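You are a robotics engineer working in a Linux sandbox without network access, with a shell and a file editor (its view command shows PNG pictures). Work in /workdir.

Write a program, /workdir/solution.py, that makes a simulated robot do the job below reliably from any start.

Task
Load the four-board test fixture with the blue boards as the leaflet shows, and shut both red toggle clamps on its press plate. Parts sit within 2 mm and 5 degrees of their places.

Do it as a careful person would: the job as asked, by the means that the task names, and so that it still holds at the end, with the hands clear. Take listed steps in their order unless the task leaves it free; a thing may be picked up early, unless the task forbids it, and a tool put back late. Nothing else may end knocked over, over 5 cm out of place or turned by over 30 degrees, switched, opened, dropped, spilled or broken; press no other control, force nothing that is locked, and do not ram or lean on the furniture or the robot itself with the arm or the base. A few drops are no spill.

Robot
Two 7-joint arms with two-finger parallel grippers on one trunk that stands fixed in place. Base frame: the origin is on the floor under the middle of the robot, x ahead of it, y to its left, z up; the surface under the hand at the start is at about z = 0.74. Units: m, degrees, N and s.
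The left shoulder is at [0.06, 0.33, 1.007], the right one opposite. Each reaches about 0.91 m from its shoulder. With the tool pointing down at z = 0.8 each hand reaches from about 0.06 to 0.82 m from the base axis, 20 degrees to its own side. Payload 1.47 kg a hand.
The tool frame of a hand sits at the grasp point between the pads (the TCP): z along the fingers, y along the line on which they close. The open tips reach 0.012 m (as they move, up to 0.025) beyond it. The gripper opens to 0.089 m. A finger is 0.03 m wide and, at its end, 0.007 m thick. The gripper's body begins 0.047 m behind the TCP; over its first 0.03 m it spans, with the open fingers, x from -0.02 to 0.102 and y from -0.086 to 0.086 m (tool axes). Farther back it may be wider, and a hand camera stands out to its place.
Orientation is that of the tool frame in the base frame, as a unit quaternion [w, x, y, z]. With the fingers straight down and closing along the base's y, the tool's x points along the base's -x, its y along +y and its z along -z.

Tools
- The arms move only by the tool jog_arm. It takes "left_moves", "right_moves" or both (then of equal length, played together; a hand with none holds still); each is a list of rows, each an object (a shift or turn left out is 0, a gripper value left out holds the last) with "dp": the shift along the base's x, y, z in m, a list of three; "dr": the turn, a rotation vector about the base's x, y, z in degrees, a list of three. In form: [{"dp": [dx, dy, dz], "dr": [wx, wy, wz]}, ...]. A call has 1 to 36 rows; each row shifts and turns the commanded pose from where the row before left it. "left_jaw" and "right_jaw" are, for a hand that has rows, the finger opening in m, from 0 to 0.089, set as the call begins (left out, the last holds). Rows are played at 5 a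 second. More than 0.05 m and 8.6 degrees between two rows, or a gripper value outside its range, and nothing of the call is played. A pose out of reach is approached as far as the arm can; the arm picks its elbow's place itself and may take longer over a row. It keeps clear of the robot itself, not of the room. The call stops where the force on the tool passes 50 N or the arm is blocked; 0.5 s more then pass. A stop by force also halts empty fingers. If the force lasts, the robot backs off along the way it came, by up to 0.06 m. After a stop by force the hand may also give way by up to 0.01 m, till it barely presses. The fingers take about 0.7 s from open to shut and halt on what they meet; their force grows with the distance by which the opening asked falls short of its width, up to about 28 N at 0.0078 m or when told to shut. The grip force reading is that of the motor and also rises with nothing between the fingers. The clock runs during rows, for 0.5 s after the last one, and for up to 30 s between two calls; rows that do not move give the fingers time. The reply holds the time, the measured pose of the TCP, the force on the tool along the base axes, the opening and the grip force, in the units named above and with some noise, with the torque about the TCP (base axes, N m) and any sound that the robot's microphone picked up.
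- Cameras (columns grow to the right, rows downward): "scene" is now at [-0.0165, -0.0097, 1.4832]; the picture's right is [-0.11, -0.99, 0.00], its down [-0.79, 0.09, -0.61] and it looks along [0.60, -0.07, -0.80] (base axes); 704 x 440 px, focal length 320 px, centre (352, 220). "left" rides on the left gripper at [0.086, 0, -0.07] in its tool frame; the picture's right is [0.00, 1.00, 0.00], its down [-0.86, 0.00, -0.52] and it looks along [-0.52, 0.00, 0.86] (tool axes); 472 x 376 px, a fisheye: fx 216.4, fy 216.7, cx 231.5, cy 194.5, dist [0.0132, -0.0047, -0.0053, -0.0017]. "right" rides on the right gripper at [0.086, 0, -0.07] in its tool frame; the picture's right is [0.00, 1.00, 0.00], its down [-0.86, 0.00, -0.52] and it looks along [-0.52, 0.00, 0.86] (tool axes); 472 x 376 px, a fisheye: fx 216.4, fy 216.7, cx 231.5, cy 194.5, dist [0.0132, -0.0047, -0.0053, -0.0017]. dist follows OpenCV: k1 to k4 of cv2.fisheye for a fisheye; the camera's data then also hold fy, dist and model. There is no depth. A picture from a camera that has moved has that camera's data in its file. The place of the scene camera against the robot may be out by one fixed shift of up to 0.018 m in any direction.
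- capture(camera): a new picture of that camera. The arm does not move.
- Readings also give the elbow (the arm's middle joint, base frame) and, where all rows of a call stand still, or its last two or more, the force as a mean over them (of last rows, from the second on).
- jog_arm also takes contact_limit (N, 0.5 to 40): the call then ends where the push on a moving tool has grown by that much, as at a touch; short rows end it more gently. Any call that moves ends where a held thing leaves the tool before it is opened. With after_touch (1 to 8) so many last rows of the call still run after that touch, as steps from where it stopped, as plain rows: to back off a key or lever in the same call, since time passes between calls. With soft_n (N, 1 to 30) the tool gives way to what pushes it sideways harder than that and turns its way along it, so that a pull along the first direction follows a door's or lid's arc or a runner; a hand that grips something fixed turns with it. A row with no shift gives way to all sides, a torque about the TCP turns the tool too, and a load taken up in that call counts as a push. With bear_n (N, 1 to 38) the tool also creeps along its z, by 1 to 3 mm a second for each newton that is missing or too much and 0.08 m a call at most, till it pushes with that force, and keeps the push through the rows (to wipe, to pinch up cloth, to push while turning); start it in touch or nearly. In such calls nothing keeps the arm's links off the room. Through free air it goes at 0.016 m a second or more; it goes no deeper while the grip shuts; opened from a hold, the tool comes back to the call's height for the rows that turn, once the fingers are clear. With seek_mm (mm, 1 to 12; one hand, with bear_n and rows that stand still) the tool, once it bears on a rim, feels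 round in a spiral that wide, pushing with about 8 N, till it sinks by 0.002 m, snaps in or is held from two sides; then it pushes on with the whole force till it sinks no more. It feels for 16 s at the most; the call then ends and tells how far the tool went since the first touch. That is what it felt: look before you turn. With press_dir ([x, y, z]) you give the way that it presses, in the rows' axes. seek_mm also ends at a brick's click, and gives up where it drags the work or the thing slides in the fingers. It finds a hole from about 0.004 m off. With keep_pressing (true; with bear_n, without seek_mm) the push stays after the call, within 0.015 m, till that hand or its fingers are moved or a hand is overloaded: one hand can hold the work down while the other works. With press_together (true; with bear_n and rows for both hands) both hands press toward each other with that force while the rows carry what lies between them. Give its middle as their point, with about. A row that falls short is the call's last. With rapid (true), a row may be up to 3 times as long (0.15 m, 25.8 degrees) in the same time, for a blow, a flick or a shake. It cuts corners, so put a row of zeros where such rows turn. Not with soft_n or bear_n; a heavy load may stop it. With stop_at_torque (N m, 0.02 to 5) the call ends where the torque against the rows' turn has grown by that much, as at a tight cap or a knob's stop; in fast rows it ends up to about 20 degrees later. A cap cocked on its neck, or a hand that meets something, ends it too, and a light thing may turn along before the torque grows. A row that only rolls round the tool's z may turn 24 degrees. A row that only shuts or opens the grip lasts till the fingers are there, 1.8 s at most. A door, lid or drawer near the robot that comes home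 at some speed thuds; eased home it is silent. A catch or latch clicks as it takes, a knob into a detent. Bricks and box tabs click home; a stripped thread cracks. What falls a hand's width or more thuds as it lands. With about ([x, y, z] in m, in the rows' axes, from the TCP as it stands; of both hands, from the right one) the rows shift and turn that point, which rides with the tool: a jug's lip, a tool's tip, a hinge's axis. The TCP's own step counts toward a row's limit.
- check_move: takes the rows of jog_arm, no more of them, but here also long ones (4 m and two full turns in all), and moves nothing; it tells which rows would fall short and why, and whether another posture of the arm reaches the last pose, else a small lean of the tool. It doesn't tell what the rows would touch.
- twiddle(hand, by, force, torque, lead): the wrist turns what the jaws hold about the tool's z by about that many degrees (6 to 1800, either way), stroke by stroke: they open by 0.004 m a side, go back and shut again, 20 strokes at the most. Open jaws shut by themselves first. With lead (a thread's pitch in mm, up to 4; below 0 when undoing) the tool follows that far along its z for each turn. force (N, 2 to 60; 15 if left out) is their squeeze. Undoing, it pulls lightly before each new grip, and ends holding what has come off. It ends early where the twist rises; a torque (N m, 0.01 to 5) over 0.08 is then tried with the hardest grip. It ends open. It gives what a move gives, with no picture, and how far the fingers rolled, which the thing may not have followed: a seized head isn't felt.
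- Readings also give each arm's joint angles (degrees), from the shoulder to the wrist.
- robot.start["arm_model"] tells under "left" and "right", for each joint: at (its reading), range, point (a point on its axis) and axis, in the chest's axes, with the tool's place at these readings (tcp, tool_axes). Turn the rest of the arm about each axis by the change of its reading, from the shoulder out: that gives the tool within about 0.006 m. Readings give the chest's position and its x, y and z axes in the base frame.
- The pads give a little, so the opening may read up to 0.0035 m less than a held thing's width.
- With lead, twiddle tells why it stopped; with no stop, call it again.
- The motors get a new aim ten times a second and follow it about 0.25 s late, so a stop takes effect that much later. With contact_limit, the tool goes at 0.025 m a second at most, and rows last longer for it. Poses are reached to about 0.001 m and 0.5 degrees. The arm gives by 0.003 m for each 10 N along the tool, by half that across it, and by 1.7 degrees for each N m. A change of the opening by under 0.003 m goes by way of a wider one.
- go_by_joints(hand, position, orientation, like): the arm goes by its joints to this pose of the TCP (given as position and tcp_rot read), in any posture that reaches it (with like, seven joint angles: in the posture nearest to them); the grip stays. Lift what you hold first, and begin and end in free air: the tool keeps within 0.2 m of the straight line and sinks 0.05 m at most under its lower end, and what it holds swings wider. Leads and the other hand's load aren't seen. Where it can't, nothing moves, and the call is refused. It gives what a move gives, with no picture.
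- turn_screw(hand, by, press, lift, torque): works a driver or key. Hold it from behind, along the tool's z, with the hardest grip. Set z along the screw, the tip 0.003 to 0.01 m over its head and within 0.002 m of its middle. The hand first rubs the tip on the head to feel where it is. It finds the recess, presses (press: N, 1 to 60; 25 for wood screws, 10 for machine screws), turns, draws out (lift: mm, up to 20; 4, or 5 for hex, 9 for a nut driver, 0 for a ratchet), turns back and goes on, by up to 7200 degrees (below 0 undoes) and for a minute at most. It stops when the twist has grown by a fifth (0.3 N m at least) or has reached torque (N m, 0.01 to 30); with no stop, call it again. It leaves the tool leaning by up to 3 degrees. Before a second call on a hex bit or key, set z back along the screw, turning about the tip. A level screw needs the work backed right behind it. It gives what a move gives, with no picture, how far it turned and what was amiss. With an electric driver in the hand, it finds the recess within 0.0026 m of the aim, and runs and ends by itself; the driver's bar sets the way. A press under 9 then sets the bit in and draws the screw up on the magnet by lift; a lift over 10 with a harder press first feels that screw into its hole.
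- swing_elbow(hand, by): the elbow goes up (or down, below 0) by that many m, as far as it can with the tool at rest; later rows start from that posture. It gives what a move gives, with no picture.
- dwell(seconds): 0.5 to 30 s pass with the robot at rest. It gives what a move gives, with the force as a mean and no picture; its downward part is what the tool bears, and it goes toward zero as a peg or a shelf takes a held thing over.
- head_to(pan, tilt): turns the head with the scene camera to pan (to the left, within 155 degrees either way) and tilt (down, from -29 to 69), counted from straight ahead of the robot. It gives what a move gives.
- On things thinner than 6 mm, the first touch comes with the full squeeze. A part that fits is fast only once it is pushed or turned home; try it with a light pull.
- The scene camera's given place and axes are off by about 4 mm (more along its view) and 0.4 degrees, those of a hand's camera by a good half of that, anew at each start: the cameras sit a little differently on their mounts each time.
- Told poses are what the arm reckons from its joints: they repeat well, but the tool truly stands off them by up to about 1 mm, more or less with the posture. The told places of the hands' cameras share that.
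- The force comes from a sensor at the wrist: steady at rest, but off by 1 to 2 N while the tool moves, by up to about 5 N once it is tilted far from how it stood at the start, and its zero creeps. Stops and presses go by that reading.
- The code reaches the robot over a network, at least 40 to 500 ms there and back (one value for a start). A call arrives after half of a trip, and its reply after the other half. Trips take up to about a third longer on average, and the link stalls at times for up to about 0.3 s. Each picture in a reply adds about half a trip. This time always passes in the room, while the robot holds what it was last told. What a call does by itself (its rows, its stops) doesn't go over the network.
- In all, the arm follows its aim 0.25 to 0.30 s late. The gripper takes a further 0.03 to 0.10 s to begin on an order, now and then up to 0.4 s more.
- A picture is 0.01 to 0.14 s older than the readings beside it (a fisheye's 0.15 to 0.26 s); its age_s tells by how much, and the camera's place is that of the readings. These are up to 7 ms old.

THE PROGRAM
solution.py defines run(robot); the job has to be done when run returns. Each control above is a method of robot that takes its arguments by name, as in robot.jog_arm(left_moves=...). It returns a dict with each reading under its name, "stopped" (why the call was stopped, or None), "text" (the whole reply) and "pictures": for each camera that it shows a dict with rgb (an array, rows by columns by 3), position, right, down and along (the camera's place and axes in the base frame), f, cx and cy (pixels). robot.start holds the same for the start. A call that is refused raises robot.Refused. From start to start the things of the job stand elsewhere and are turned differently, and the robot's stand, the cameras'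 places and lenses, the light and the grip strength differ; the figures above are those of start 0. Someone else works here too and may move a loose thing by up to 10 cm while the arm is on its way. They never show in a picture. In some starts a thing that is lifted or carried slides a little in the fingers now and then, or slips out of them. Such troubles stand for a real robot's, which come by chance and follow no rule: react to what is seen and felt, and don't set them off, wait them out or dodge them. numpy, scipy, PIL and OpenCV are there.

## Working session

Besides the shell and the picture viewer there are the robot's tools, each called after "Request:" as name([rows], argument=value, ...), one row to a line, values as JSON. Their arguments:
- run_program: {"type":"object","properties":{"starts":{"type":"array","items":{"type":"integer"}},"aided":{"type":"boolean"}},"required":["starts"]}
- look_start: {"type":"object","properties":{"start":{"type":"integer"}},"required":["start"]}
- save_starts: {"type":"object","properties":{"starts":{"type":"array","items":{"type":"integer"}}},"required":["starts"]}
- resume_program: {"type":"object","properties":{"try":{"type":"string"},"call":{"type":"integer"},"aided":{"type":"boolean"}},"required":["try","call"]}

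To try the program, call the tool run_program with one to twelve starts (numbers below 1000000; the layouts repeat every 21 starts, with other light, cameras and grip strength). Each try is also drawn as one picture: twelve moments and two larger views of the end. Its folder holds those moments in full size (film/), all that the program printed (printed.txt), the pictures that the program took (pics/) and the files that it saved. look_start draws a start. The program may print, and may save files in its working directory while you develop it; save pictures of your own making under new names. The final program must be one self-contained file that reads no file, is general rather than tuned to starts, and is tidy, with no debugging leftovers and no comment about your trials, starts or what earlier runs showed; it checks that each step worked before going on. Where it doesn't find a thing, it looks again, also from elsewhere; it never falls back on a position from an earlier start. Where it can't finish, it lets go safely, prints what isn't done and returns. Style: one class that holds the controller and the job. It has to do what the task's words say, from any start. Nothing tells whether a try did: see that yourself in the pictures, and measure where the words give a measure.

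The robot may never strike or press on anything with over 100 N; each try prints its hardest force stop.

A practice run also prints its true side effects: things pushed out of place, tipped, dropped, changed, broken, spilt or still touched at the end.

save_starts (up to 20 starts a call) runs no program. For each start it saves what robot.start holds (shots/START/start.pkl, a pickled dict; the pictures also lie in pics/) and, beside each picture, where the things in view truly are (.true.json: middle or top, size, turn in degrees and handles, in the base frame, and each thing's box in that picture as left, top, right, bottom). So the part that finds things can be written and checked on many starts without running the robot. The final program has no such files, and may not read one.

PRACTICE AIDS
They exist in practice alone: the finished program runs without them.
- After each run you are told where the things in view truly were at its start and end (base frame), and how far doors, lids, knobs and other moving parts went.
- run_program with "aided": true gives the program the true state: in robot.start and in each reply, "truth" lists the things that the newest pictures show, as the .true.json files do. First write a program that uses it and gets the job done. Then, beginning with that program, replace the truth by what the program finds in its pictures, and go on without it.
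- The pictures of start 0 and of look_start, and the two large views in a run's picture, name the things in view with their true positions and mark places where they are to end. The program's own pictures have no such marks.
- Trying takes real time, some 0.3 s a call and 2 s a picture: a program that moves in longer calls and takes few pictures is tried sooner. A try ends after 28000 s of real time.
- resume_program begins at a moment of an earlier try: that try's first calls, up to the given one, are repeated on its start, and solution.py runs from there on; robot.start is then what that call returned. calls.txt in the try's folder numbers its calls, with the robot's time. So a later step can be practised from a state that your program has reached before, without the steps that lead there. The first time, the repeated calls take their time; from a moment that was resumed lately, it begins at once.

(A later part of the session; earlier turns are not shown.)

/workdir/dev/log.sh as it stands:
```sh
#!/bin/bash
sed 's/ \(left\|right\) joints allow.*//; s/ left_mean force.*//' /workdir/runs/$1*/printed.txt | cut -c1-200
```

```bash
cd /workdir && dev/log.sh 008 | grep -v '^      off' | cut -c1-170 | sed -n '231,290p'
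```

```text
  #116 t222.5 jog r r5 {'contact_limit': 6} -> [ 668.4 -101.7  831.6] w16.0 F[-0.4, -0.6, 0.3] j[ 18  50  12  66 -23  72 -55] STOP stopped in row 5 (right hand): the forc
  #117 picture v37 right
      fit board v[37] q0.87 n92 [ 667.9 -103.   793.9] yaw -89.52 lean 1.66 moved [0.1 0.1 0.6] [-0.  -1.5  0.2]
== release (call 117)
  #118 t223.9 jog r r2 {'right_jaw': 0.028} -> [ 668.4 -101.7  831.6] w28.0 F[-0.5, -0.7, -0.3] j[ 18  50  12  66 -23  72 -55]
  #119 t225.5 jog r r5 {} -> [ 668.3 -101.4  877. ] w28.0 F[0.2, -0.3, -0.6] j[ 18  47  12  63 -22  78 -57]
  #120 picture v38 right
      fit probe nest v[38] q0.98 n124 [636.2 -50.9 781.8] yaw -89.54 lean 0.10 moved [ 1.3 -1.2  0.2] [-0.  0. -0.]
      fit board v[38] q0.84 n162 [ 667.4 -101.7  793.3] yaw -89.77 lean 0.22 moved [-1.2 -0.5 -0.6] [-0.1  1.6 -0.3]
== install press plate (call 120)
== search press plate (call 120)
    plan press plate at [ 580.4 -439.6  739.9] yaw -95.66 lean 0.16: right cost 0.05 tilt 0 w 0.0134 goal 0 0.2s
== pick press plate (call 120)
  #121 t231.0 jog r r23 {'right_jaw': 0.034} -> [ 580.3 -439.4  850.7] w34.0 F[-0.1, -0.6, -0.3] j[-11  20  -1 112   0  48 -96]
  #122 picture v39 right
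      fit press plate v[39] q0.89 n206 [ 578.3 -439.3  739.6] yaw -95.59 lean 0.08 moved [-0.1 -2.1 -0.3] [0.2 0.1 0.1]
  #123 t234.2 jog r r12 {'contact_limit': 6} -> [ 577.8 -438.8  805.5] w34.0 F[-0.3, -0.9, -0.4] j[-11  24  -1 114   0  42 -96]
  #124 t235.8 jog r r2 {'right_jaw': 0} -> [ 577.7 -439.2  805.9] w14.0 F[-0.6, -0.4, -0.3] j[-11  24  -1 114   0  42 -97]
  #125 t237.6 jog r r6 {} -> [ 577.7 -439.5  851.4] w14.0 F[0.1, -0.4, -4.1] j[-12  19   0 112   0  49 -97]
== place press plate (call 125)
  #126 t242.4 jog r r21 {} -> [527.4 -51.2 882.6] w13.6 F[0.1, -0.9, -4.3] j[ 14  20  19 107  -8  54 -54]
  #127 picture v40 right
      fit press plate v[40] q0.78 n145 [526.7 -51.4 816.8] yaw -89.31 lean 0.53 moved [ 0.2 -0.9 -0.1] [0.4 0.  0.6]
      fit fixture v[40] q0.81 n38 [636.9 -50.  781.9] yaw -89.68 lean 0.01 moved [-0.2 -0.1 -0.1] [-0.  0. -0.]
  #128 t248.4 jog r r26 {'contact_limit': 8} -> [639.  -50.2 882.7] w13.6 F[-0.2, -0.8, -4.6] j[ 15  40  16  76 -11  66 -58]
  #129 t251.4 jog r r12 {'contact_limit': 6} -> [639.2 -50.1 853. ] w13.6 F[-0.4, -0.2, -1.5] j[ 15  41  16  78 -11  62 -58]
  #130 picture v41 right
      fit press plate v[41] q0.63 n111 [638.1 -50.6 787. ] yaw -89.92 lean 0.14 moved [ 0.4  0.  -0.2] [-0.2 -0.  -0.1]
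== release (call 130)
  #131 t252.8 jog r r2 {'right_jaw': 0.034} -> [639.  -50.  851.9] w34.4 F[0.5, -0.1, -0.3] j[ 15  42  16  78 -11  62 -58]
  #132 t254.4 jog r r5 {} -> [638.7 -50.4 897.4] w34.4 F[0.1, -0.4, -0.5] j[ 15  39  16  75 -11  68 -58]
  #133 picture v42 right
      fit fixture v[42] q1.00 n17 [636.9 -50.2 781.9] yaw -89.64 lean 0.02 moved [ 0.  -0.1 -0.1] [ 0. -0.  0.]
      fit press plate v[42] q0.83 n178 [638.5 -50.4 786.6] yaw -89.90 lean 0.28 moved [-0.3  0.3 -0.4] [0.1 0.1 0. ]
== shut -1 (call 133)
  #134 t258.7 jog r r15 {'right_jaw': 0.089} -> [ 339.6 -349.5 1059.7] w88.4 F[-0.5, -0.3, -0.6] j[ -7 -39   2 136   1  84  -5]
  #135 t263.3 jog l r20 {'left_jaw': 0.032} -> [635.3 187.5 903.6] w31.6 F[0.1, 0.4, -0.6] j[   4   29   -8   97   57   70 -121]
  #136 picture v43 left
lever 62.58386528237574
  #137 t266.2 jog l r11 {'contact_limit': 6} -> [635.4 155.  873.7] w31.6 F[0.0, 0.7, -0.5] j[   7   32   -6   98   59   65 -122]
  #138 t267.4 jog l r2 {'left_jaw': 0} -> [638.1 155.  874.2] w14.4 F[4.8, -0.6, -0.6] j[   7   32   -6   98   59   65 -122]
  #139 t268.8 jog l r4 {} -> [638.1 146.1 885.3] w14.4 F[7.7, -0.3, -2.4] j[  13   29   -8   98   50   60 -112]
  #140 t270.2 jog l r4 {} -> [637.8 135.3 895.3] w14.4 F[8.5, 0.1, -1.7] j[  19   28  -11   96   39   58 -101]
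  #141 t271.7 jog l r4 {} -> [638.1 122.1 903.5] w14.4 F[9.1, 0.6, -1.9] j[ 26  28 -14  92  27  58 -90]
  #142 t273.1 jog l r4 {} -> [637.8 108.2 908.6] w14.4 F[10.8, 0.6, -1.3] j[ 34  31 -19  87  18  62 -80]
  #143 t274.5 jog l r4 {} -> [637.8  93.  911.4] w14.4 F[13.3, 0.3, -1.5] j[ 39  36 -21  79   9  69 -72]
  #144 t275.7 jog l r3 {} -> [637.8  82.5 912.1] w14.4 F[11.8, 2.3, -0.8] j[ 41  41 -22  71   4  75 -67] heard=click
  #145 picture v44 left
  #146 t277.4 jog l r2 {'left_jaw': 0.032} -> [637.9  82.6 912.1] w31.6 F[0.4, 0.3, -0.1] j[ 41  41 -22  71   4  76 -67]
  #147 t279.0 jog l r5 {} -> [632.5  71.1 954.2] w31.6 F[0.6, 0.1, -0.3] j[ 41  41 -21  63   3  83 -67]
  #148 picture v45 left
lever 3.472739331691014
== shut 1 (call 148)
  #149 t283.3 jog l r15 {'left_jaw': 0.089} -> [ 336.1  348.8 1057.8] w88.8 F[0.3, 0.2, -0.2] j[ 31 -45 -24 136 -16  87  14]
  #150 t284.8 go_ l r0 {'hand': 'left'} -> [ 340.2  350.2 1059.7] w88.8 F[0.3, 0.1, -0.4] j[ -4 -39   0 135   0  84  -4]
  #151 t288.9 jog r r17 {'right_jaw': 0.032} -> [ 636.7 -276.2  916.5] w32.4 F[-0.6, -1.4, -0.4] j[   0   25   -5   95   33   67 -110]
  #152 picture v46 right
lever 63.33789043382044
  #153 t291.6 jog r r10 {'contact_limit': 6} -> [ 636.9 -255.5  877. ] w32.4 F[-0.3, -1.2, -0.4] j[   1   28   -4   98   35   61 -111]
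  #154 t293.0 jog r r2 {'right_jaw': 0} -> [ 637.8 -255.6  877.4] w14.4 F[3.2, -0.6, -0.6] j[   1   28   -4   98   35   61 -111]
```

Request:
run_program(starts=[1,2,3,4,5,6])

```text
start 1: the program ran to its end; ended at 259 s after 113 calls; force stops 0; side effects: none; picture: runs/009_start1/film.png
truly, at the start (base frame, m): guide post middle [0.758, -0.275, 0.78], turned 90.0 degrees; guide post middle [0.758, -0.325, 0.78], turned 90.0 degrees; probe nest middle [0.525, 0.39, 0.752], turned 158.0 degrees; timer board middle [0.564, 0.221, 0.749], turned -91.0 degrees; timer board middle [0.358, -0.006, 0.749], turned 8.0 degrees; timer board middle [0.649, 0.233, 0.749], turned -17.0 degrees; timer board middle [0.496, -0.04, 0.758], turned -130.0 degrees; press plate middle [0.502, -0.337, 0.772], turned -152.0 degrees; first clamp bar middle [0.638, 0.138, 0.871], turned to 88.0 degrees (shut 0.0, open 88.0); first toggle clamp middle [0.638, 0.178, 0.854], turned to 58.0 degrees (shut 0.0, open 58.0); second clamp bar middle [0.638, -0.138, 0.871], turned to 88.0 degrees (shut 0.0, open 88.0); second toggle clamp middle [0.638, -0.177, 0.854], turned to 58.0 degrees (shut 0.0, open 58.0)
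truly, at the end (base frame, m): guide post middle [0.69, 0.106, 0.8], turned -135.0 degrees; guide post middle [0.69, -0.106, 0.8], turned 30.0 degrees; probe nest middle [0.639, 0.001, 0.794], turned -90.0 degrees; timer board middle [0.669, 0.053, 0.802], turned -90.0 degrees; timer board middle [0.608, -0.052, 0.802], turned -90.0 degrees; timer board middle [0.649, 0.233, 0.749], turned -17.0 degrees; timer board middle [0.607, 0.053, 0.802], turned -90.0 degrees; press plate middle [0.502, -0.337, 0.772], turned -152.0 degrees; second clamp bar middle [0.638, -0.138, 0.871], turned to 88.0 degrees (shut 0.0, open 88.0); second toggle clamp middle [0.638, -0.177, 0.854], turned to 58.0 degrees (shut 0.0, open 58.0); first clamp bar middle [0.638, 0.138, 0.871], turned to 88.0 degrees (shut 0.0, open 88.0); first toggle clamp middle [0.638, 0.178, 0.854], turned to 58.0 degrees (shut 0.0, open 58.0); leaflet middle [0.857, 0.026, 0.873], turned -88.0 degrees
truly, parts that move: first clamp bar turns from 0 (shut) to 88 (open) degrees: 88 at the start, 88 to 88 on the way, 88 at the end; first toggle clamp turns from 0 (shut) to 58 (open) degrees: 58 at the start, 58 to 58 on the way, 58 at the end; second clamp bar turns from 0 (shut) to 88 (open) degrees: 88 at the start, 88 to 88 on the way, 88 at the end; second toggle clamp turns from 0 (shut) to 58 (open) degrees: 58 at the start, 58 to 58 on the way, 58 at the end
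0238 goal 0 0.4s
    plan board at [518.6 300.2 740. ] yaw -90.08 lean 0.00: left cost 0.20 tilt 14 w 0.016 goal 0 0.2s
    plan board at [578.6 300.1 740. ] yaw 134.92 lean 0.00: left cost 0.62 tilt 7 w 0.0238 goal 0 0.4s
    plan board at [649.5 233.2 738.4] yaw -17.78 lean 1.91: left cost 1.09 tilt -28 w 0.0238 goal 0 2.2s
== pick board (call 113)
the left hand has no clear way
== recover (call 113)
== install board (call 113)
== search board (call 113)
    plan board at [649.5 233.2 738.4] yaw -17.78 lean 1.91: None 0.2s
== shift_nearer board (call 113)
    plan board at [638.5 240.  740. ] yaw -0.08 lean 0.00: None 0.2s
    plan board at [638.5 240.  740. ] yaw 89.92 lean 0.00: None 0.6s
    plan board at [578.6 300.1 740. ] yaw -0.08 lean 0.00: left cost 0.43 tilt -7 w 0.0238 goal 0 0.3s
    plan board at [578.6 300.1 740. ] yaw -45.08 lean 0.00: left cost 0.42 tilt -7 w 0.0238 goal 0 0.3s
    plan board at [638.5 240.  740. ] yaw 179.92 lean 0.00: left cost 2.42 tilt -21 w 0.0238 goal 0 0.7s
    plan board at [638.6 300.  740. ] yaw 89.92 lean 0.00: left cost 0.86 tilt -7 w 0.0238 goal 0 0.2s
    plan board at [578.6 300.1 740. ] yaw -90.08 lean 0.00: left cost 0.20 tilt 14 w 0.016 goal 0 0.2s
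    plan board at [578.6 360.1 740. ] yaw -0.08 lean 0.00: left cost 0.43 tilt -7 w 0.0238 goal 0 0.3s
    plan board at [518.6 300.2 740. ] yaw -45.08 lean 0.00: left cost 0.45 tilt -7 w 0.0238 goal 0 0.3s
    plan board at [638.6 300.  740. ] yaw 134.92 lean 0.00: left cost 0.62 tilt 7 w 0.0238 goal 0 0.3s
    plan board at [578.6 300.1 740. ] yaw -135.08 lean 0.00: left cost 0.39 tilt 7 w 0.0238 goal 0 0.3s
    plan board at [518.6 300.2 740. ] yaw 44.92 lean 0.00: left cost 0.64 tilt -7 w 0.0238 goal 0 0.3s
    plan board at [518.6 300.2 740. ] yaw -90.08 lean 0.00: left cost 0.20 tilt 14 w 0.016 goal 0 0.2s
    plan board at [578.6 300.1 740. ] yaw 134.92 lean 0.00: left cost 0.62 tilt 7 w 0.0238 goal 0 0.4s
    plan board at [649.5 233.2 738.4] yaw -17.78 lean 1.91: left cost 1.09 tilt -28 w 0.0238 goal 0 2.2s
== pick board (call 113)
the left hand has no clear way
== recover (call 113)
Traceback (most recent call last):
  File "solution.py", line 1365, in run
    Debug(robot).run()
    ~~~~~~~~~~~~~~~~^^
  File "solution.py", line 1271, in run
    self.load(model)
    ~~~~~~~~~^^^^^^^
  File "solution.py", line 1212, in load
    raise RuntimeError(f'not every {model.name} is in its place')
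RuntimeError: not every board is in its place

cpu 58.572607705

start 2: the program ran to its end; ended at 438 s after 198 calls; force stops 0; side effects: none; picture: runs/009_start2/film.png
truly, at the start (base frame, m): guide post middle [0.808, -0.325, 0.78], turned 90.0 degrees; guide post middle [0.808, -0.375, 0.78], turned 90.0 degrees; probe nest middle [0.59, 0.299, 0.752], turned -6.0 degrees; timer board middle [0.432, 0.156, 0.749], turned 12.0 degrees; timer board middle [0.496, 0.055, 0.754], turned 59.0 degrees; timer board middle [0.734, -0.294, 0.749], turned 21.0 degrees; timer board middle [0.428, -0.067, 0.749], turned -7.0 degrees; press plate middle [0.537, -0.403, 0.772], turned 58.0 degrees; first clamp bar middle [0.688, 0.088, 0.871], turned to 88.0 degrees (shut 0.0, open 88.0); first toggle clamp middle [0.688, 0.128, 0.854], turned to 58.0 degrees (shut 0.0, open 58.0)
truly, at the end (base frame, m): guide post middle [0.74, -0.156, 0.8], turned 105.0 degrees; guide post middle [0.74, 0.056, 0.8], turned -137.0 degrees; probe nest middle [0.688, -0.049, 0.794], turned -90.0 degrees; timer board middle [0.657, -0.101, 0.802], turned -90.0 degrees; timer board middle [0.72, 0.002, 0.802], turned -90.0 degrees; timer board middle [0.719, -0.102, 0.802], turned -90.0 degrees; timer board middle [0.658, 0.003, 0.802], turned -90.0 degrees; press plate middle [0.688, -0.05, 0.819], turned -90.0 degrees; second toggle clamp middle [0.688, -0.185, 0.877], turned to -0.0 degrees (shut 0.0, open 58.0)
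truly, parts that move: first clamp bar turns from 0 (shut) to 88 (open) degrees: 88 at the start, 0 to 88 on the way, 0 at the end; first toggle clamp turns from 0 (shut) to 58 (open) degrees: 58 at the start, -0 to 58 on the way, -0 at the end; second toggle clamp turns from 0 (shut) to 58 (open) degrees: 58 at the start, -0 to 58 on the way, -0 at the end; second clamp bar turns from 0 (shut) to 88 (open) degrees: 88 at the start, 0 to 88 on the way, 0 at the end
-16  48  11  85 107]
      off [ 3.2 -0.4 -0.7] [ 0.1 -0.6 -0. ]
  #181 picture v54 left
lever -2.3378488660065195
== shut 1 (call 181)
  #182 t410.2 jog l r15 {'left_jaw': 0.089} -> [ 343.   350.3 1059. ] w88.8 F[1.1, -0.7, 0.1] j[ 28 -43 -22 135 -14  86  13]
      off [ 3.   0.3 -1. ] [-0.5 -0.2  0.3]
  #183 t411.9 go_ l r0 {'hand': 'left'} -> [ 339.6  349.8 1060.1] w88.8 F[0.8, -0.9, 0.1] j[ -4 -39   0 135   0  84  -4]
  #184 t416.6 jog r r20 {'right_jaw': 0.032} -> [ 687.7 -287.5  901.9] w31.6 F[0.1, 0.3, -0.1] j[ -19   42   11   77   41   76 -116]
      off [-0.4  1.1 -1. ] [-0.  -0.  -0.4]
  #185 picture v55 right
lever 61.70336597142198
  #186 t419.8 jog r r10 {'contact_limit': 6} -> [ 688.1 -253.9  872.6] w31.6 F[0.1, 0.3, 0.0] j[ -16   44   12   80   42   71 -117]
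      off [ 0.1  1.3 -0.2] [0.1 0.  0.2]
  #187 t421.4 jog r r2 {'right_jaw': 0} -> [ 687.9 -253.5  872.7] w14.4 F[-0.8, 0.1, 1.0] j[ -16   44   12   80   42   71 -117]
      off [-0.1  1.3 -0. ] [0.  0.  0.1]
  #188 t422.9 jog r r4 {} -> [ 687.7 -244.9  883.7] w14.4 F[1.5, 1.8, -3.2] j[ -11   39    9   82   35   66 -110]
      off [-0.3  0.9 -0.9] [ 0.1 -0.1 -0.1]
  #189 t424.4 jog r r4 {} -> [ 687.8 -233.6  893.6] w14.4 F[1.1, 2.4, -4.6] j[  -4   36    5   82   26   64 -102]
      off [-0.1  0.9 -0.9] [-0.4  0.1 -0.2]
  #190 t426.0 jog r r4 {} -> [ 687.9 -221.2  901.4] w14.4 F[0.5, 2.7, -6.8] j[  3  35   2  80  17  64 -93]
      off [ 0.   0.4 -0.8] [ 0.   0.2 -0.1]
  #191 t427.6 jog r r4 {} -> [ 687.8 -207.8  906.6] w14.4 F[0.0, 1.4, -7.1] j[ 10  36  -1  77   8  66 -84]
      off [-0.1 -0.3 -0.9] [-0.   0.1 -0. ]
  #192 t429.2 jog r r4 {} -> [ 687.9 -192.5  909.7] w14.4 F[-0.2, 1.1, -9.5] j[ 17  38  -4  72  -1  70 -77]
      off [ 0.1  0.2 -0.4] [-0.2  0.   0.2]
  #193 t430.8 jog r r3 {} -> [ 687.9 -182.2  910.2] w14.4 F[-0.9, -0.9, -8.2] j[ 21  41  -7  68  -7  74 -72] heard=click
      off [ 0.1 -0.8 -0.1] [ 0.1 -0.2 -0.1]
  #194 picture v56 right
  #195 t432.4 jog r r2 {'right_jaw': 0.032} -> [ 688.  -181.5  911.6] w31.6 F[0.5, 0.2, 0.0] j[ 21  41  -7  67  -7  75 -72]
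      off [0.2 0.1 1.3] [ 0.1 -0.1 -0.1]
  #196 t434.2 jog r r5 {} -> [ 688.1 -172.4  956.1] w31.6 F[0.4, 0.3, 0.0] j[ 22  42  -6  59  -7  82 -72]
      off [0.2 0.2 0.4] [-0.1  0.1  0.1]
  #197 picture v57 right
lever 2.74559200610695
  #198 t438.4 jog r r15 {'right_jaw': 0.089} -> [ 339.5 -350.7 1060.3] w88.8 F[0.4, 0.3, 0.0] j[ 12 -40 -12 135  -8  84   4]
      off [-0.5 -0.7  0.3] [-0.1  0.   0. ]
cpu 37.250676407

start 3: the program ran to its end; ended at 379 s after 173 calls; force stops 0; side effects: none; picture: runs/009_start3/film.png
truly, at the start (base frame, m): guide post middle [0.758, -0.325, 0.78], turned 90.0 degrees; guide post middle [0.758, -0.375, 0.78], turned 90.0 degrees; probe nest middle [0.558, 0.302, 0.752], turned 18.0 degrees; timer board middle [0.493, 0.047, 0.758], turned -89.0 degrees; timer board middle [0.4, -0.263, 0.749], turned -28.0 degrees; timer board middle [0.404, -0.103, 0.749], turned -155.0 degrees; timer board middle [0.381, 0.043, 0.749], turned 40.0 degrees; press plate middle [0.58, -0.431, 0.772], turned -75.0 degrees; second clamp bar middle [0.638, -0.188, 0.871], turned to 88.0 degrees (shut 0.0, open 88.0); second toggle clamp middle [0.638, -0.227, 0.854], turned to 58.0 degrees (shut 0.0, open 58.0); first clamp bar middle [0.638, 0.088, 0.871], turned to 88.0 degrees (shut 0.0, open 88.0); first toggle clamp middle [0.638, 0.128, 0.854], turned to 58.0 degrees (shut 0.0, open 58.0)
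truly, at the end (base frame, m): guide post middle [0.691, 0.056, 0.801], turned 149.0 degrees; guide post middle [0.69, -0.156, 0.801], turned 61.0 degrees; probe nest middle [0.638, -0.05, 0.794], turned -90.0 degrees; timer board middle [0.607, -0.103, 0.802], turned -90.0 degrees; timer board middle [0.669, -0.102, 0.802], turned -90.0 degrees; timer board middle [0.606, 0.001, 0.802], turned -90.0 degrees; timer board middle [0.668, 0.001, 0.802], turned -90.0 degrees; press plate middle [0.639, -0.051, 0.819], turned -90.0 degrees; second toggle clamp middle [0.638, -0.185, 0.877], turned to -0.0 degrees (shut 0.0, open 58.0); second clamp bar middle [0.638, -0.163, 0.835], turned to 0.0 degrees (shut 0.0, open 88.0); first toggle clamp middle [0.638, 0.085, 0.877], turned to -0.0 degrees (shut 0.0, open 58.0)
truly, parts that move: second clamp bar turns from 0 (shut) to 88 (open) degrees: 88 at the start, 0 to 88 on the way, 0 at the end; second toggle clamp turns from 0 (shut) to 58 (open) degrees: 58 at the start, -0 to 58 on the way, -0 at the end; first clamp bar turns from 0 (shut) to 88 (open) degrees: 88 at the start, 0 to 88 on the way, 0 at the end; first toggle clamp turns from 0 (shut) to 58 (open) degrees: 58 at the start, -0 to 58 on the way, -0 at the end
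 -0.1]
  #155 picture v46 left
lever -1.7125605438383533
== shut 1 (call 155)
  #156 t347.5 jog l r15 {'left_jaw': 0.089} -> [ 340.   349.9 1059.3] w88.7 F[0.1, 0.1, -0.2] j[ 28 -43 -22 135 -14  86  13]
      off [ 0.  -0.1 -0.7] [-0.3  0.2 -0.1]
  #157 t349.2 go_ l r0 {'hand': 'left'} -> [ 340.3  350.1 1060.5] w88.7 F[-0.1, 0.1, 0.1] j[ -4 -39   0 136   0  84  -4]
  #158 t353.5 jog r r17 {'right_jaw': 0.032} -> [ 636.7 -276.3  916.9] w32.5 F[0.2, 0.1, -0.1] j[  4  25 -10  95  35  68  69]
      off [-0.4  0.2  0.2] [-0.1 -0.2  0.1]
  #159 picture v47 right
lever None
  #160 t357.1 jog r r11 {'contact_limit': 6} -> [ 636.1 -254.9  877.5] w32.5 F[0.3, 0.3, -0.1] j[ 6 28 -9 98 37 62 68]
      off [-1.1  0.5  0.6] [-0.1 -0.2  0.1]
  #161 t358.8 jog r r2 {'right_jaw': 0} -> [ 638.  -255.   877.2] w14.5 F[5.6, 1.0, -0.2] j[ 6 28 -9 98 37 61 67]
      off [1.2 0.2 0.1] [-0.2 -0.4 -0. ]
  #162 t360.4 jog r r4 {} -> [ 638.1 -245.3  888.5] w14.5 F[2.3, 0.5, -0.2] j[ 12  26 -12  97  27  60  78]
      off [ 0.9 -0.  -0.1] [ 0.  -0.  -0.2]
  #163 t362.0 jog r r4 {} -> [ 638.1 -234.1  898.3] w14.5 F[5.5, 1.0, -2.2] j[ 19  26 -15  96  16  59  88]
      off [ 0.9 -0.8  0.1] [ 0.1 -0.2 -0.2]
  #164 t363.6 jog r r4 {} -> [ 638.2 -220.4  905.8] w14.5 F[5.6, 0.7, -1.9] j[ 26  27 -17  92   5  62  98]
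      off [ 0.9 -0.7  0.2] [ 0.  -0.3 -0.2]
  #165 t365.3 jog r r4 {} -> [ 638.3 -206.4  910.9] w14.5 F[4.5, 0.1, -0.4] j[ 32  30 -19  87  -4  68 106]
      off [ 0.9 -1.4  0.6] [ 0.1 -0.  -0.2]
  #166 t366.9 jog r r4 {} -> [ 637.9 -190.3  913.5] w14.5 F[7.6, 0.3, -0.9] j[ 37  35 -21  81 -11  74 113]
      off [ 0.5 -0.5  1.1] [-0.  -0.2 -0.2]
  #167 t368.3 jog r r3 {} -> [ 638.  -179.3  913.7] w14.5 F[6.1, -0.9, 1.5] j[ 41  40 -23  75 -15  80 116] heard=click
      off [ 0.5 -1.1  1.6] [-0.2 -0.2 -0.1]
  #168 picture v48 right
  #169 t370.6 jog r r2 {'right_jaw': 0.032} -> [ 638.  -179.3  913.7] w32.0 F[-0.4, 0.1, -0.4] j[ 41  40 -23  75 -15  80 116]
      off [ 0.4 -0.8  1.1] [-0.1 -0.2 -0. ]
  #170 t372.4 jog r r5 {} -> [ 635.7 -154.2  950.3] w32.0 F[-0.1, 0.0, -0.3] j[ 41  42 -22  66 -14  88 115]
      off [-2.2  1.5 -1.7] [0.  0.5 0. ]
  #171 picture v49 right
lever None
  #172 t377.4 jog r r18 {'right_jaw': 0.089} -> [ 338.3 -348.2 1059.5] w88.5 F[0.0, 0.3, -0.1] j[ 38 -46 -27 135 -20  89  19]
      off [-1.7  1.8 -0.5] [-0.6  0.   0.1]
  #173 t379.2 go_ r r0 {'hand': 'right'} -> [ 339.7 -350.3 1059. ] w88.5 F[-0.2, 0.2, -0.2] j[ -4 -39   0 136   0  84  -4]
cpu 26.626004074

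start 4: the program ran to its end; ended at 375 s after 187 calls; force stops 0; side effects: none; picture: runs/009_start4/film.png
truly, at the start (base frame, m): guide post middle [0.758, -0.325, 0.78], turned 90.0 degrees; guide post middle [0.758, -0.375, 0.78], turned 90.0 degrees; probe nest middle [0.588, 0.299, 0.752], turned 147.0 degrees; timer board middle [0.489, 0.007, 0.758], turned -92.0 degrees; timer board middle [0.318, -0.091, 0.749], turned -91.0 degrees; timer board middle [0.482, -0.079, 0.758], turned -15.0 degrees; timer board middle [0.668, -0.293, 0.749], turned 10.0 degrees; press plate middle [0.597, -0.453, 0.772], turned 170.0 degrees; second clamp bar middle [0.638, -0.188, 0.871], turned to 88.0 degrees (shut 0.0, open 88.0); first clamp bar middle [0.638, 0.088, 0.871], turned to 88.0 degrees (shut 0.0, open 88.0); second toggle clamp middle [0.638, -0.227, 0.854], turned to 58.0 degrees (shut 0.0, open 58.0); first toggle clamp middle [0.638, 0.128, 0.854], turned to 58.0 degrees (shut 0.0, open 58.0)
truly, at the end (base frame, m): guide post middle [0.69, 0.056, 0.801], turned 147.0 degrees; guide post middle [0.69, -0.156, 0.8], turned 44.0 degrees; probe nest middle [0.638, -0.05, 0.794], turned -90.0 degrees; timer board middle [0.607, 0.002, 0.802], turned -90.0 degrees; timer board middle [0.607, -0.102, 0.802], turned -90.0 degrees; timer board middle [0.669, 0.002, 0.802], turned -90.0 degrees; timer board middle [0.669, -0.102, 0.802], turned -90.0 degrees; press plate middle [0.639, -0.049, 0.819], turned -90.0 degrees; second toggle clamp middle [0.638, -0.185, 0.877], turned to -0.0 degrees (shut 0.0, open 58.0); second clamp bar middle [0.638, -0.163, 0.835], turned to 0.0 degrees (shut 0.0, open 88.0); first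 toggle clamp middle [0.638, 0.085, 0.877], turned to -0.0 degrees (shut 0.0, open 58.0)
truly, parts that move: second clamp bar turns from 0 (shut) to 88 (open) degrees: 88 at the start, 0 to 88 on the way, 0 at the end; first clamp bar turns from 0 (shut) to 88 (open) degrees: 88 at the start, 0 to 88 on the way, 0 at the end; second toggle clamp turns from 0 (shut) to 58 (open) degrees: 58 at the start, -0 to 58 on the way, -0 at the end; first toggle clamp turns from 0 (shut) to 58 (open) degrees: 58 at the start, -0 to 58 on the way, -0 at the end
-0.4 -0.7 -1. ] [0. 0. 0.]
  #169 picture v49 left
lever -1.4869720988889679
== shut 1 (call 169)
  #170 t348.0 jog l r15 {'left_jaw': 0.089} -> [ 339.6  350.  1059.6] w88.5 F[0.2, -0.2, 0.6] j[ 28 -43 -22 135 -15  86  13]
      off [-0.4  0.  -0.4] [ 0.2  0.1 -0.1]
  #171 t349.4 go_ l r0 {'hand': 'left'} -> [ 339.7  350.1 1059.5] w88.5 F[0.1, -0.3, 0.3] j[ -4 -39   0 135   0  84  -4]
  #172 t353.5 jog r r17 {'right_jaw': 0.032} -> [ 640.1 -275.   915.9] w31.5 F[0.1, -0.1, -0.4] j[-7 26  3 94 29 66 72]
      off [ 0.8 -0.1 -0.8] [-0.3 -0.   0. ]
  #173 picture v50 right
lever None
  #174 t356.4 jog r r10 {'contact_limit': 6} -> [ 640.  -254.2  876.5] w31.5 F[0.2, 0.1, -0.5] j[-5 28  4 97 31 60 71]
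      off [ 0.9 -0.4 -0.4] [-0.3 -0.   0. ]
  #175 t357.8 jog r r2 {'right_jaw': 0} -> [ 638.3 -253.9  876.3] w14.8 F[-5.2, -0.7, 1.5] j[-5 28  4 97 30 60 71]
      off [-1.1 -0.  -0.5] [-0.   0.1  0. ]
  #176 t359.2 jog r r4 {} -> [ 638.3 -244.8  887.5] w14.8 F[-4.0, -1.8, -1.3] j[ 2 26  1 97 20 58 81]
      off [-0.8 -1.1 -1.1] [ 0.1  0.1 -0.1]
  #177 t360.7 jog r r4 {} -> [ 638.2 -232.1  897.7] w14.4 F[-4.7, -1.1, 0.3] j[ 9 25 -2 95  9 59 92]
      off [-0.8 -0.5 -0.5] [-0.2 -0.   0. ]
  #178 t362.1 jog r r4 {} -> [ 638.1 -218.5  905.5] w14.8 F[-5.3, -1.2, 0.8] j[ 16  26  -5  92  -1  62 102]
      off [-0.8 -0.4 -0.1] [0.1 0.  0.1]
  #179 t363.6 jog r r4 {} -> [ 638.  -203.4  910.2] w14.4 F[-7.4, -0.9, 0.9] j[ 23  30  -7  86 -10  68 110]
      off [-0.8  0.  -0.1] [-0.2  0.1 -0.3]
  #180 t365.0 jog r r4 {} -> [ 638.  -186.6  912.3] w14.8 F[-7.0, 0.4, 1.6] j[ 29  34  -9  80 -18  75 116]
      off [-0.7  1.5 -0.1] [0.1 0.2 0.1]
  #181 t366.2 jog r r3 {} -> [ 638.3 -179.3  911.8] w14.8 F[-8.1, -4.2, 1.4] j[ 33  39 -11  74 -22  82 119] heard=click
      off [-0.3 -2.7 -0.3] [-0.1  0.3 -0.1]
  #182 picture v51 right
  #183 t368.0 jog r r2 {'right_jaw': 0.032} -> [ 638.2 -179.4  911.9] w31.9 F[0.7, -0.1, -0.3] j[ 33  39 -11  74 -22  82 119]
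      off [-0.3 -2.  -0.1] [-0.1  0.2 -0.1]
  #184 t369.4 jog r r4 {} -> [ 640.9 -153.6  950.6] w31.9 F[0.3, -0.1, -0.6] j[ 34  41 -11  64 -22  89 118]
      off [2.6 2.2 0.4] [-0.1 -0.4  0. ]
  #185 picture v52 right
lever None
  #186 t373.9 jog r r18 {'right_jaw': 0.089} -> [ 341.9 -349.1 1059.8] w88.9 F[0.0, 0.1, -0.5] j[ 27 -42 -21 135 -14  86  12]
      off [ 1.9  0.9 -0.2] [0.3 0.  0.1]
  #187 t375.4 go_ r r0 {'hand': 'right'} -> [ 339.9 -349.8 1059.7] w88.9 F[0.5, 0.2, -0.3] j[ -4 -39   0 136   0  84  -4]
cpu 27.944319913

start 5: the program ran to its end; ended at 348 s after 167 calls; force stops 0; side effects: none; picture: runs/009_start5/film.png
truly, at the start (base frame, m): guide post middle [0.808, -0.325, 0.78], turned 90.0 degrees; guide post middle [0.808, -0.375, 0.78], turned 90.0 degrees; probe nest middle [0.638, 0.334, 0.752], turned 131.0 degrees; timer board middle [0.458, -0.075, 0.749], turned 83.0 degrees; timer board middle [0.428, 0.061, 0.749], turned -18.0 degrees; timer board middle [0.55, -0.09, 0.758], turned -179.0 degrees; timer board middle [0.454, -0.224, 0.749], turned 144.0 degrees; press plate middle [0.608, -0.401, 0.772], turned 159.0 degrees; second clamp bar middle [0.688, -0.188, 0.871], turned to 88.0 degrees (shut 0.0, open 88.0); second toggle clamp middle [0.688, -0.227, 0.854], turned to 58.0 degrees (shut 0.0, open 58.0); first clamp bar middle [0.688, 0.088, 0.871], turned to 88.0 degrees (shut 0.0, open 88.0); first toggle clamp middle [0.688, 0.128, 0.854], turned to 58.0 degrees (shut 0.0, open 58.0)
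truly, at the end (base frame, m): guide post middle [0.74, -0.156, 0.801], turned 104.0 degrees; guide post middle [0.74, 0.056, 0.801], turned -150.0 degrees; probe nest middle [0.687, -0.05, 0.794], turned -90.0 degrees; timer board middle [0.718, 0.002, 0.802], turned -90.0 degrees; timer board middle [0.656, -0.102, 0.802], turned -90.0 degrees; timer board middle [0.656, 0.002, 0.802], turned -90.0 degrees; timer board middle [0.718, -0.103, 0.802], turned -91.0 degrees; press plate middle [0.688, -0.051, 0.819], turned -90.0 degrees; second toggle clamp middle [0.688, -0.187, 0.877], turned to 2.9 degrees (shut 0.0, open 58.0)
truly, parts that move: second clamp bar turns from 0 (shut) to 88 (open) degrees: 88 at the start, -0 to 88 on the way, 0.1 at the end; second toggle clamp turns from 0 (shut) to 58 (open) degrees: 58 at the start, 2 to 58 on the way, 2.9 at the end; first clamp bar turns from 0 (shut) to 88 (open) degrees: 88 at the start, 0 to 88 on the way, 0.1 at the end; first toggle clamp turns from 0 (shut) to 58 (open) degrees: 58 at the start, 2.4 to 58 on the way, 2.9 at the end
149)
  #150 t320.9 jog l r15 {'left_jaw': 0.089} -> [ 336.8  347.1 1060.1] w88.9 F[0.0, -0.6, -0.3] j[ 18 -42 -14 136 -10  85   8]
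      off [-3.2 -2.9  0.1] [ 0.5  0.1 -0.1]
  #151 t322.2 go_ l r0 {'hand': 'left'} -> [ 340.4  350.2 1060.3] w88.9 F[-0.2, -0.5, -0.1] j[ -4 -39   0 135   0  84  -4]
  #152 t326.9 jog r r20 {'right_jaw': 0.032} -> [ 687.1 -288.5  902.5] w31.7 F[-0.1, -0.6, 0.4] j[ -15   42    5   77   45   77 -118]
      off [-0.  -0.1 -0.4] [ 0.1 -0.  -0.2]
  #153 picture v46 right
lever 60.02138861251174
  #154 t329.9 jog r r10 {'contact_limit': 6} -> [ 687.4 -255.   873.1] w31.7 F[-0.1, -0.6, 0.8] j[ -12   43    6   80   46   72 -119]
      off [ 0.2 -0.1  0.3] [ 0.1 -0.   0.2]
  #155 t331.2 jog r r2 {'right_jaw': 0} -> [ 687.6 -255.   873.9] w14.3 F[1.2, -0.5, 0.5] j[ -12   43    6   80   46   72 -119]
      off [ 0.3 -0.   1. ] [ 0.1 -0.   0.1]
  #156 t332.7 jog r r4 {} -> [ 687.5 -245.9  885.3] w14.3 F[0.0, -1.2, 0.6] j[  -6   39    3   82   39   68 -112]
      off [ 0.3 -0.3  0.7] [ 0.   0.2 -0.1]
  #157 t334.3 jog r r4 {} -> [ 687.4 -234.5  894.9] w14.3 F[-0.8, -2.5, 1.2] j[   0   36    0   82   30   65 -104]
      off [ 0.1 -0.2  0.4] [-0.2 -0.  -0.1]
  #158 t335.8 jog r r4 {} -> [ 687.2 -220.9  903. ] w14.3 F[-1.1, -1.4, 2.1] j[  7  35  -4  81  21  65 -95]
      off [-0.1  0.4  0.8] [-0.   0.  -0.1]
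  #159 t337.3 jog r r4 {} -> [ 687.5 -207.6  907.9] w14.3 F[-1.2, -1.8, 2.5] j[ 14  36  -7  77  11  67 -86]
      off [ 0.2 -0.4  0.4] [-0.   0.1 -0.2]
  #160 t338.7 jog r r4 {} -> [ 687.4 -191.5  911. ] w14.3 F[-0.4, -0.8, 3.0] j[ 20  38 -10  72   3  70 -78]
      off [0.  0.9 0.9] [ 0.  -0.  -0.1]
  #161 t340.0 jog r r3 {} -> [ 687.5 -183.4  911. ] w14.3 F[-1.1, -2.9, 3.2] j[ 24  42 -12  67  -4  75 -74]
      off [ 0.1 -2.3  0.7] [-0.4 -0.  -0. ]
  #162 picture v47 right
  #163 t341.5 jog r r2 {'right_jaw': 0.032} -> [ 686.9 -181.3  909.8] w32.0 F[0.1, -0.1, 0.4] j[ 24  42 -12  68  -3  74 -74]
      off [-0.5  0.5 -0.7] [ 0.3  0.1 -0.1]
  #164 t343.0 jog r r4 {} -> [ 686.5 -171.8  953.4] w32.0 F[0.1, -0.2, 0.1] j[ 25  42 -11  60  -3  82 -74]
      off [-0.5  0.7 -0.5] [-0.1 -0.1  0. ]
  #165 picture v48 right
lever 4.929436455686535
  #166 t347.0 jog r r15 {'right_jaw': 0.089} -> [ 339.1 -348.7 1059.3] w88.9 F[0.0, -0.3, 0.3] j[ 18 -41 -15 135 -10  85   8]
      off [-0.9  1.3 -0.7] [-0.1  0.1  0.2]
  #167 t348.4 go_ r r0 {'hand': 'right'} -> [ 339.6 -349.6 1060.1] w88.9 F[0.1, -0.4, 0.5] j[ -4 -39   0 136   0  84  -4]
cpu 26.424926391

start 6: the program ran to its end; ended at 383 s after 159 calls; force stops 0; side effects: none; picture: runs/009_start6/film.png
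truly, at the start (base frame, m): guide post middle [0.808, -0.325, 0.78], turned 90.0 degrees; guide post middle [0.808, -0.375, 0.78], turned 90.0 degrees; probe nest middle [0.661, 0.3, 0.752], turned -42.0 degrees; timer board middle [0.456, 0.066, 0.749], turned -20.0 degrees; timer board middle [0.561, -0.108, 0.757], turned -111.0 degrees; timer board middle [0.44, -0.066, 0.749], turned -161.0 degrees; timer board middle [0.506, -0.236, 0.754], turned -173.0 degrees; press plate middle [0.535, -0.384, 0.772], turned 7.0 degrees; second clamp bar middle [0.688, -0.188, 0.871], turned to 88.0 degrees (shut 0.0, open 88.0); second toggle clamp middle [0.688, -0.227, 0.854], turned to 58.0 degrees (shut 0.0, open 58.0); first clamp bar middle [0.688, 0.088, 0.871], turned to 88.0 degrees (shut 0.0, open 88.0); first toggle clamp middle [0.688, 0.128, 0.854], turned to 58.0 degrees (shut 0.0, open 58.0)
truly, at the end (base frame, m): guide post middle [0.74, -0.156, 0.8], turned 105.0 degrees; guide post middle [0.74, 0.056, 0.8], turned -150.0 degrees; probe nest middle [0.687, -0.049, 0.794], turned -90.0 degrees; timer board middle [0.656, -0.101, 0.802], turned -89.0 degrees; timer board middle [0.719, 0.003, 0.802], turned -90.0 degrees; timer board middle [0.664, 0.001, 0.802], turned -90.0 degrees; timer board middle [0.719, -0.101, 0.802], turned -90.0 degrees; press plate middle [0.688, -0.051, 0.819], turned -90.0 degrees; second toggle clamp middle [0.688, -0.185, 0.877], turned to -0.0 degrees (shut 0.0, open 58.0)
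truly, parts that move: second clamp bar turns from 0 (shut) to 88 (open) degrees: 88 at the start, 0 to 88 on the way, 0 at the end; second toggle clamp turns from 0 (shut) to 58 (open) degrees: 58 at the start, -0 to 58 on the way, -0 at the end; first clamp bar turns from 0 (shut) to 88 (open) degrees: 88 at the start, 0 to 88 on the way, 0 at the end; first toggle clamp turns from 0 (shut) to 58 (open) degrees: 58 at the start, -0 to 58 on the way, -0 at the end
 None
== shut 1 (call 141)
  #142 t348.9 jog l r15 {'left_jaw': 0.089} -> [ 340.2  348.9 1060.7] w88.8 F[-0.4, 0.1, -0.1] j[ 26 -43 -21 135 -14  86  12]
      off [ 0.2 -1.1  0.7] [-0.1 -0.1 -0.1]
  #143 t350.7 go_ l r0 {'hand': 'left'} -> [ 340.2  350.1 1059.9] w88.8 F[-0.1, -0.2, -0.3] j[ -4 -39   0 136   0  84  -4]
  #144 t355.7 jog r r20 {'right_jaw': 0.032} -> [ 691.9 -283.1  903.4] w32.4 F[0.7, -1.1, 0.4] j[   2   45  -22   74   61   87 -122]
      off [0.1 0.7 0.5] [-0.2  0.1 -0.1]
  #145 picture v43 right
lever 58.280000804537515
  #146 t359.4 jog r r10 {'contact_limit': 6} -> [ 692.1 -250.2  872.4] w32.4 F[0.5, -1.1, 0.6] j[   5   46  -20   77   62   82 -123]
      off [ 0.3  0.2 -0.4] [-0.2  0.1 -0.1]
  #147 t360.9 jog r r2 {'right_jaw': 0} -> [ 688.4 -250.4  872.4] w14.4 F[-11.7, -2.0, 4.3] j[   5   45  -20   78   62   82 -123]
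      off [-3.5 -0.1 -0.3] [-0.   0.6  0.2]
  #148 t362.7 jog r r4 {} -> [ 688.3 -242.3  882.3] w14.4 F[-12.2, -2.5, 0.1] j[  12   42  -23   79   54   77 -118]
      off [-3.5 -1.3 -2.3] [-0.3  0.5  0.1]
  #149 t364.5 jog r r4 {} -> [ 688.4 -230.7  892.6] w14.4 F[-15.3, -3.2, 0.1] j[  20   40  -29   79   48   74 -111]
      off [-3.4 -1.  -1.9] [-0.2  0.5  0.2]
  #150 t366.3 jog r r4 {} -> [ 688.6 -217.1  900.1] w14.4 F[-18.3, -2.9, 0.9] j[  26   40  -32   77   39   72 -104]
      off [-3.2 -0.4 -2.1] [-0.   0.8  0.2]
  #151 t368.0 jog r r4 {} -> [ 688.4 -201.9  905.4] w14.4 F[-19.4, -1.9, -0.3] j[ 33  42 -35  75  31  72 -96]
      off [-3.4  0.8 -2.1] [-0.3  0.5  0.2]
  #152 t369.9 jog r r4 {} -> [ 688.4 -186.5  907.1] w14.4 F[-22.1, -0.9, -0.8] j[ 38  45 -38  70  23  75 -89]
      off [-3.4  1.3 -3. ] [0.1 0.7 0.1]
  #153 t371.5 jog r r3 {} -> [ 688.5 -181.1  906.9] w14.4 F[-26.4, -7.2, -1.8] j[ 40  49 -40  64  18  78 -84] heard=click
      off [-3.3 -4.5 -3.4] [-0.1  0.9 -0.4]
  #154 picture v44 right
  #155 t374.5 jog r r2 {'right_jaw': 0.032} -> [ 688.4 -181.1  906.9] w32.4 F[0.0, 0.2, -0.4] j[ 40  49 -40  65  18  78 -84]
      off [-2.4 -3.2 -2.4] [-0.2  0.6 -0.3]
  #156 t376.2 jog r r4 {} -> [ 697.1 -169.1  956.4] w32.4 F[0.1, 0.4, -0.1] j[ 37  49 -39  55  17  85 -83]
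  #157 picture v45 right
lever 4.007060461972959
  #158 t380.9 jog r r15 {'right_jaw': 0.089} -> [ 339.4 -349.6 1060.3] w88.8 F[0.0, 0.4, 0.0] j[ 46 -49 -32 134 -23  91  23]
      off [-0.6  0.4  0.3] [0.  0.3 0.1]
  #159 t383.1 go_ r r0 {'hand': 'right'} -> [ 339.9 -349.6 1060.1] w88.8 F[0.1, 0.2, 0.0] j[ -4 -39   0 136   0  84  -4]
cpu 26.221665163
```

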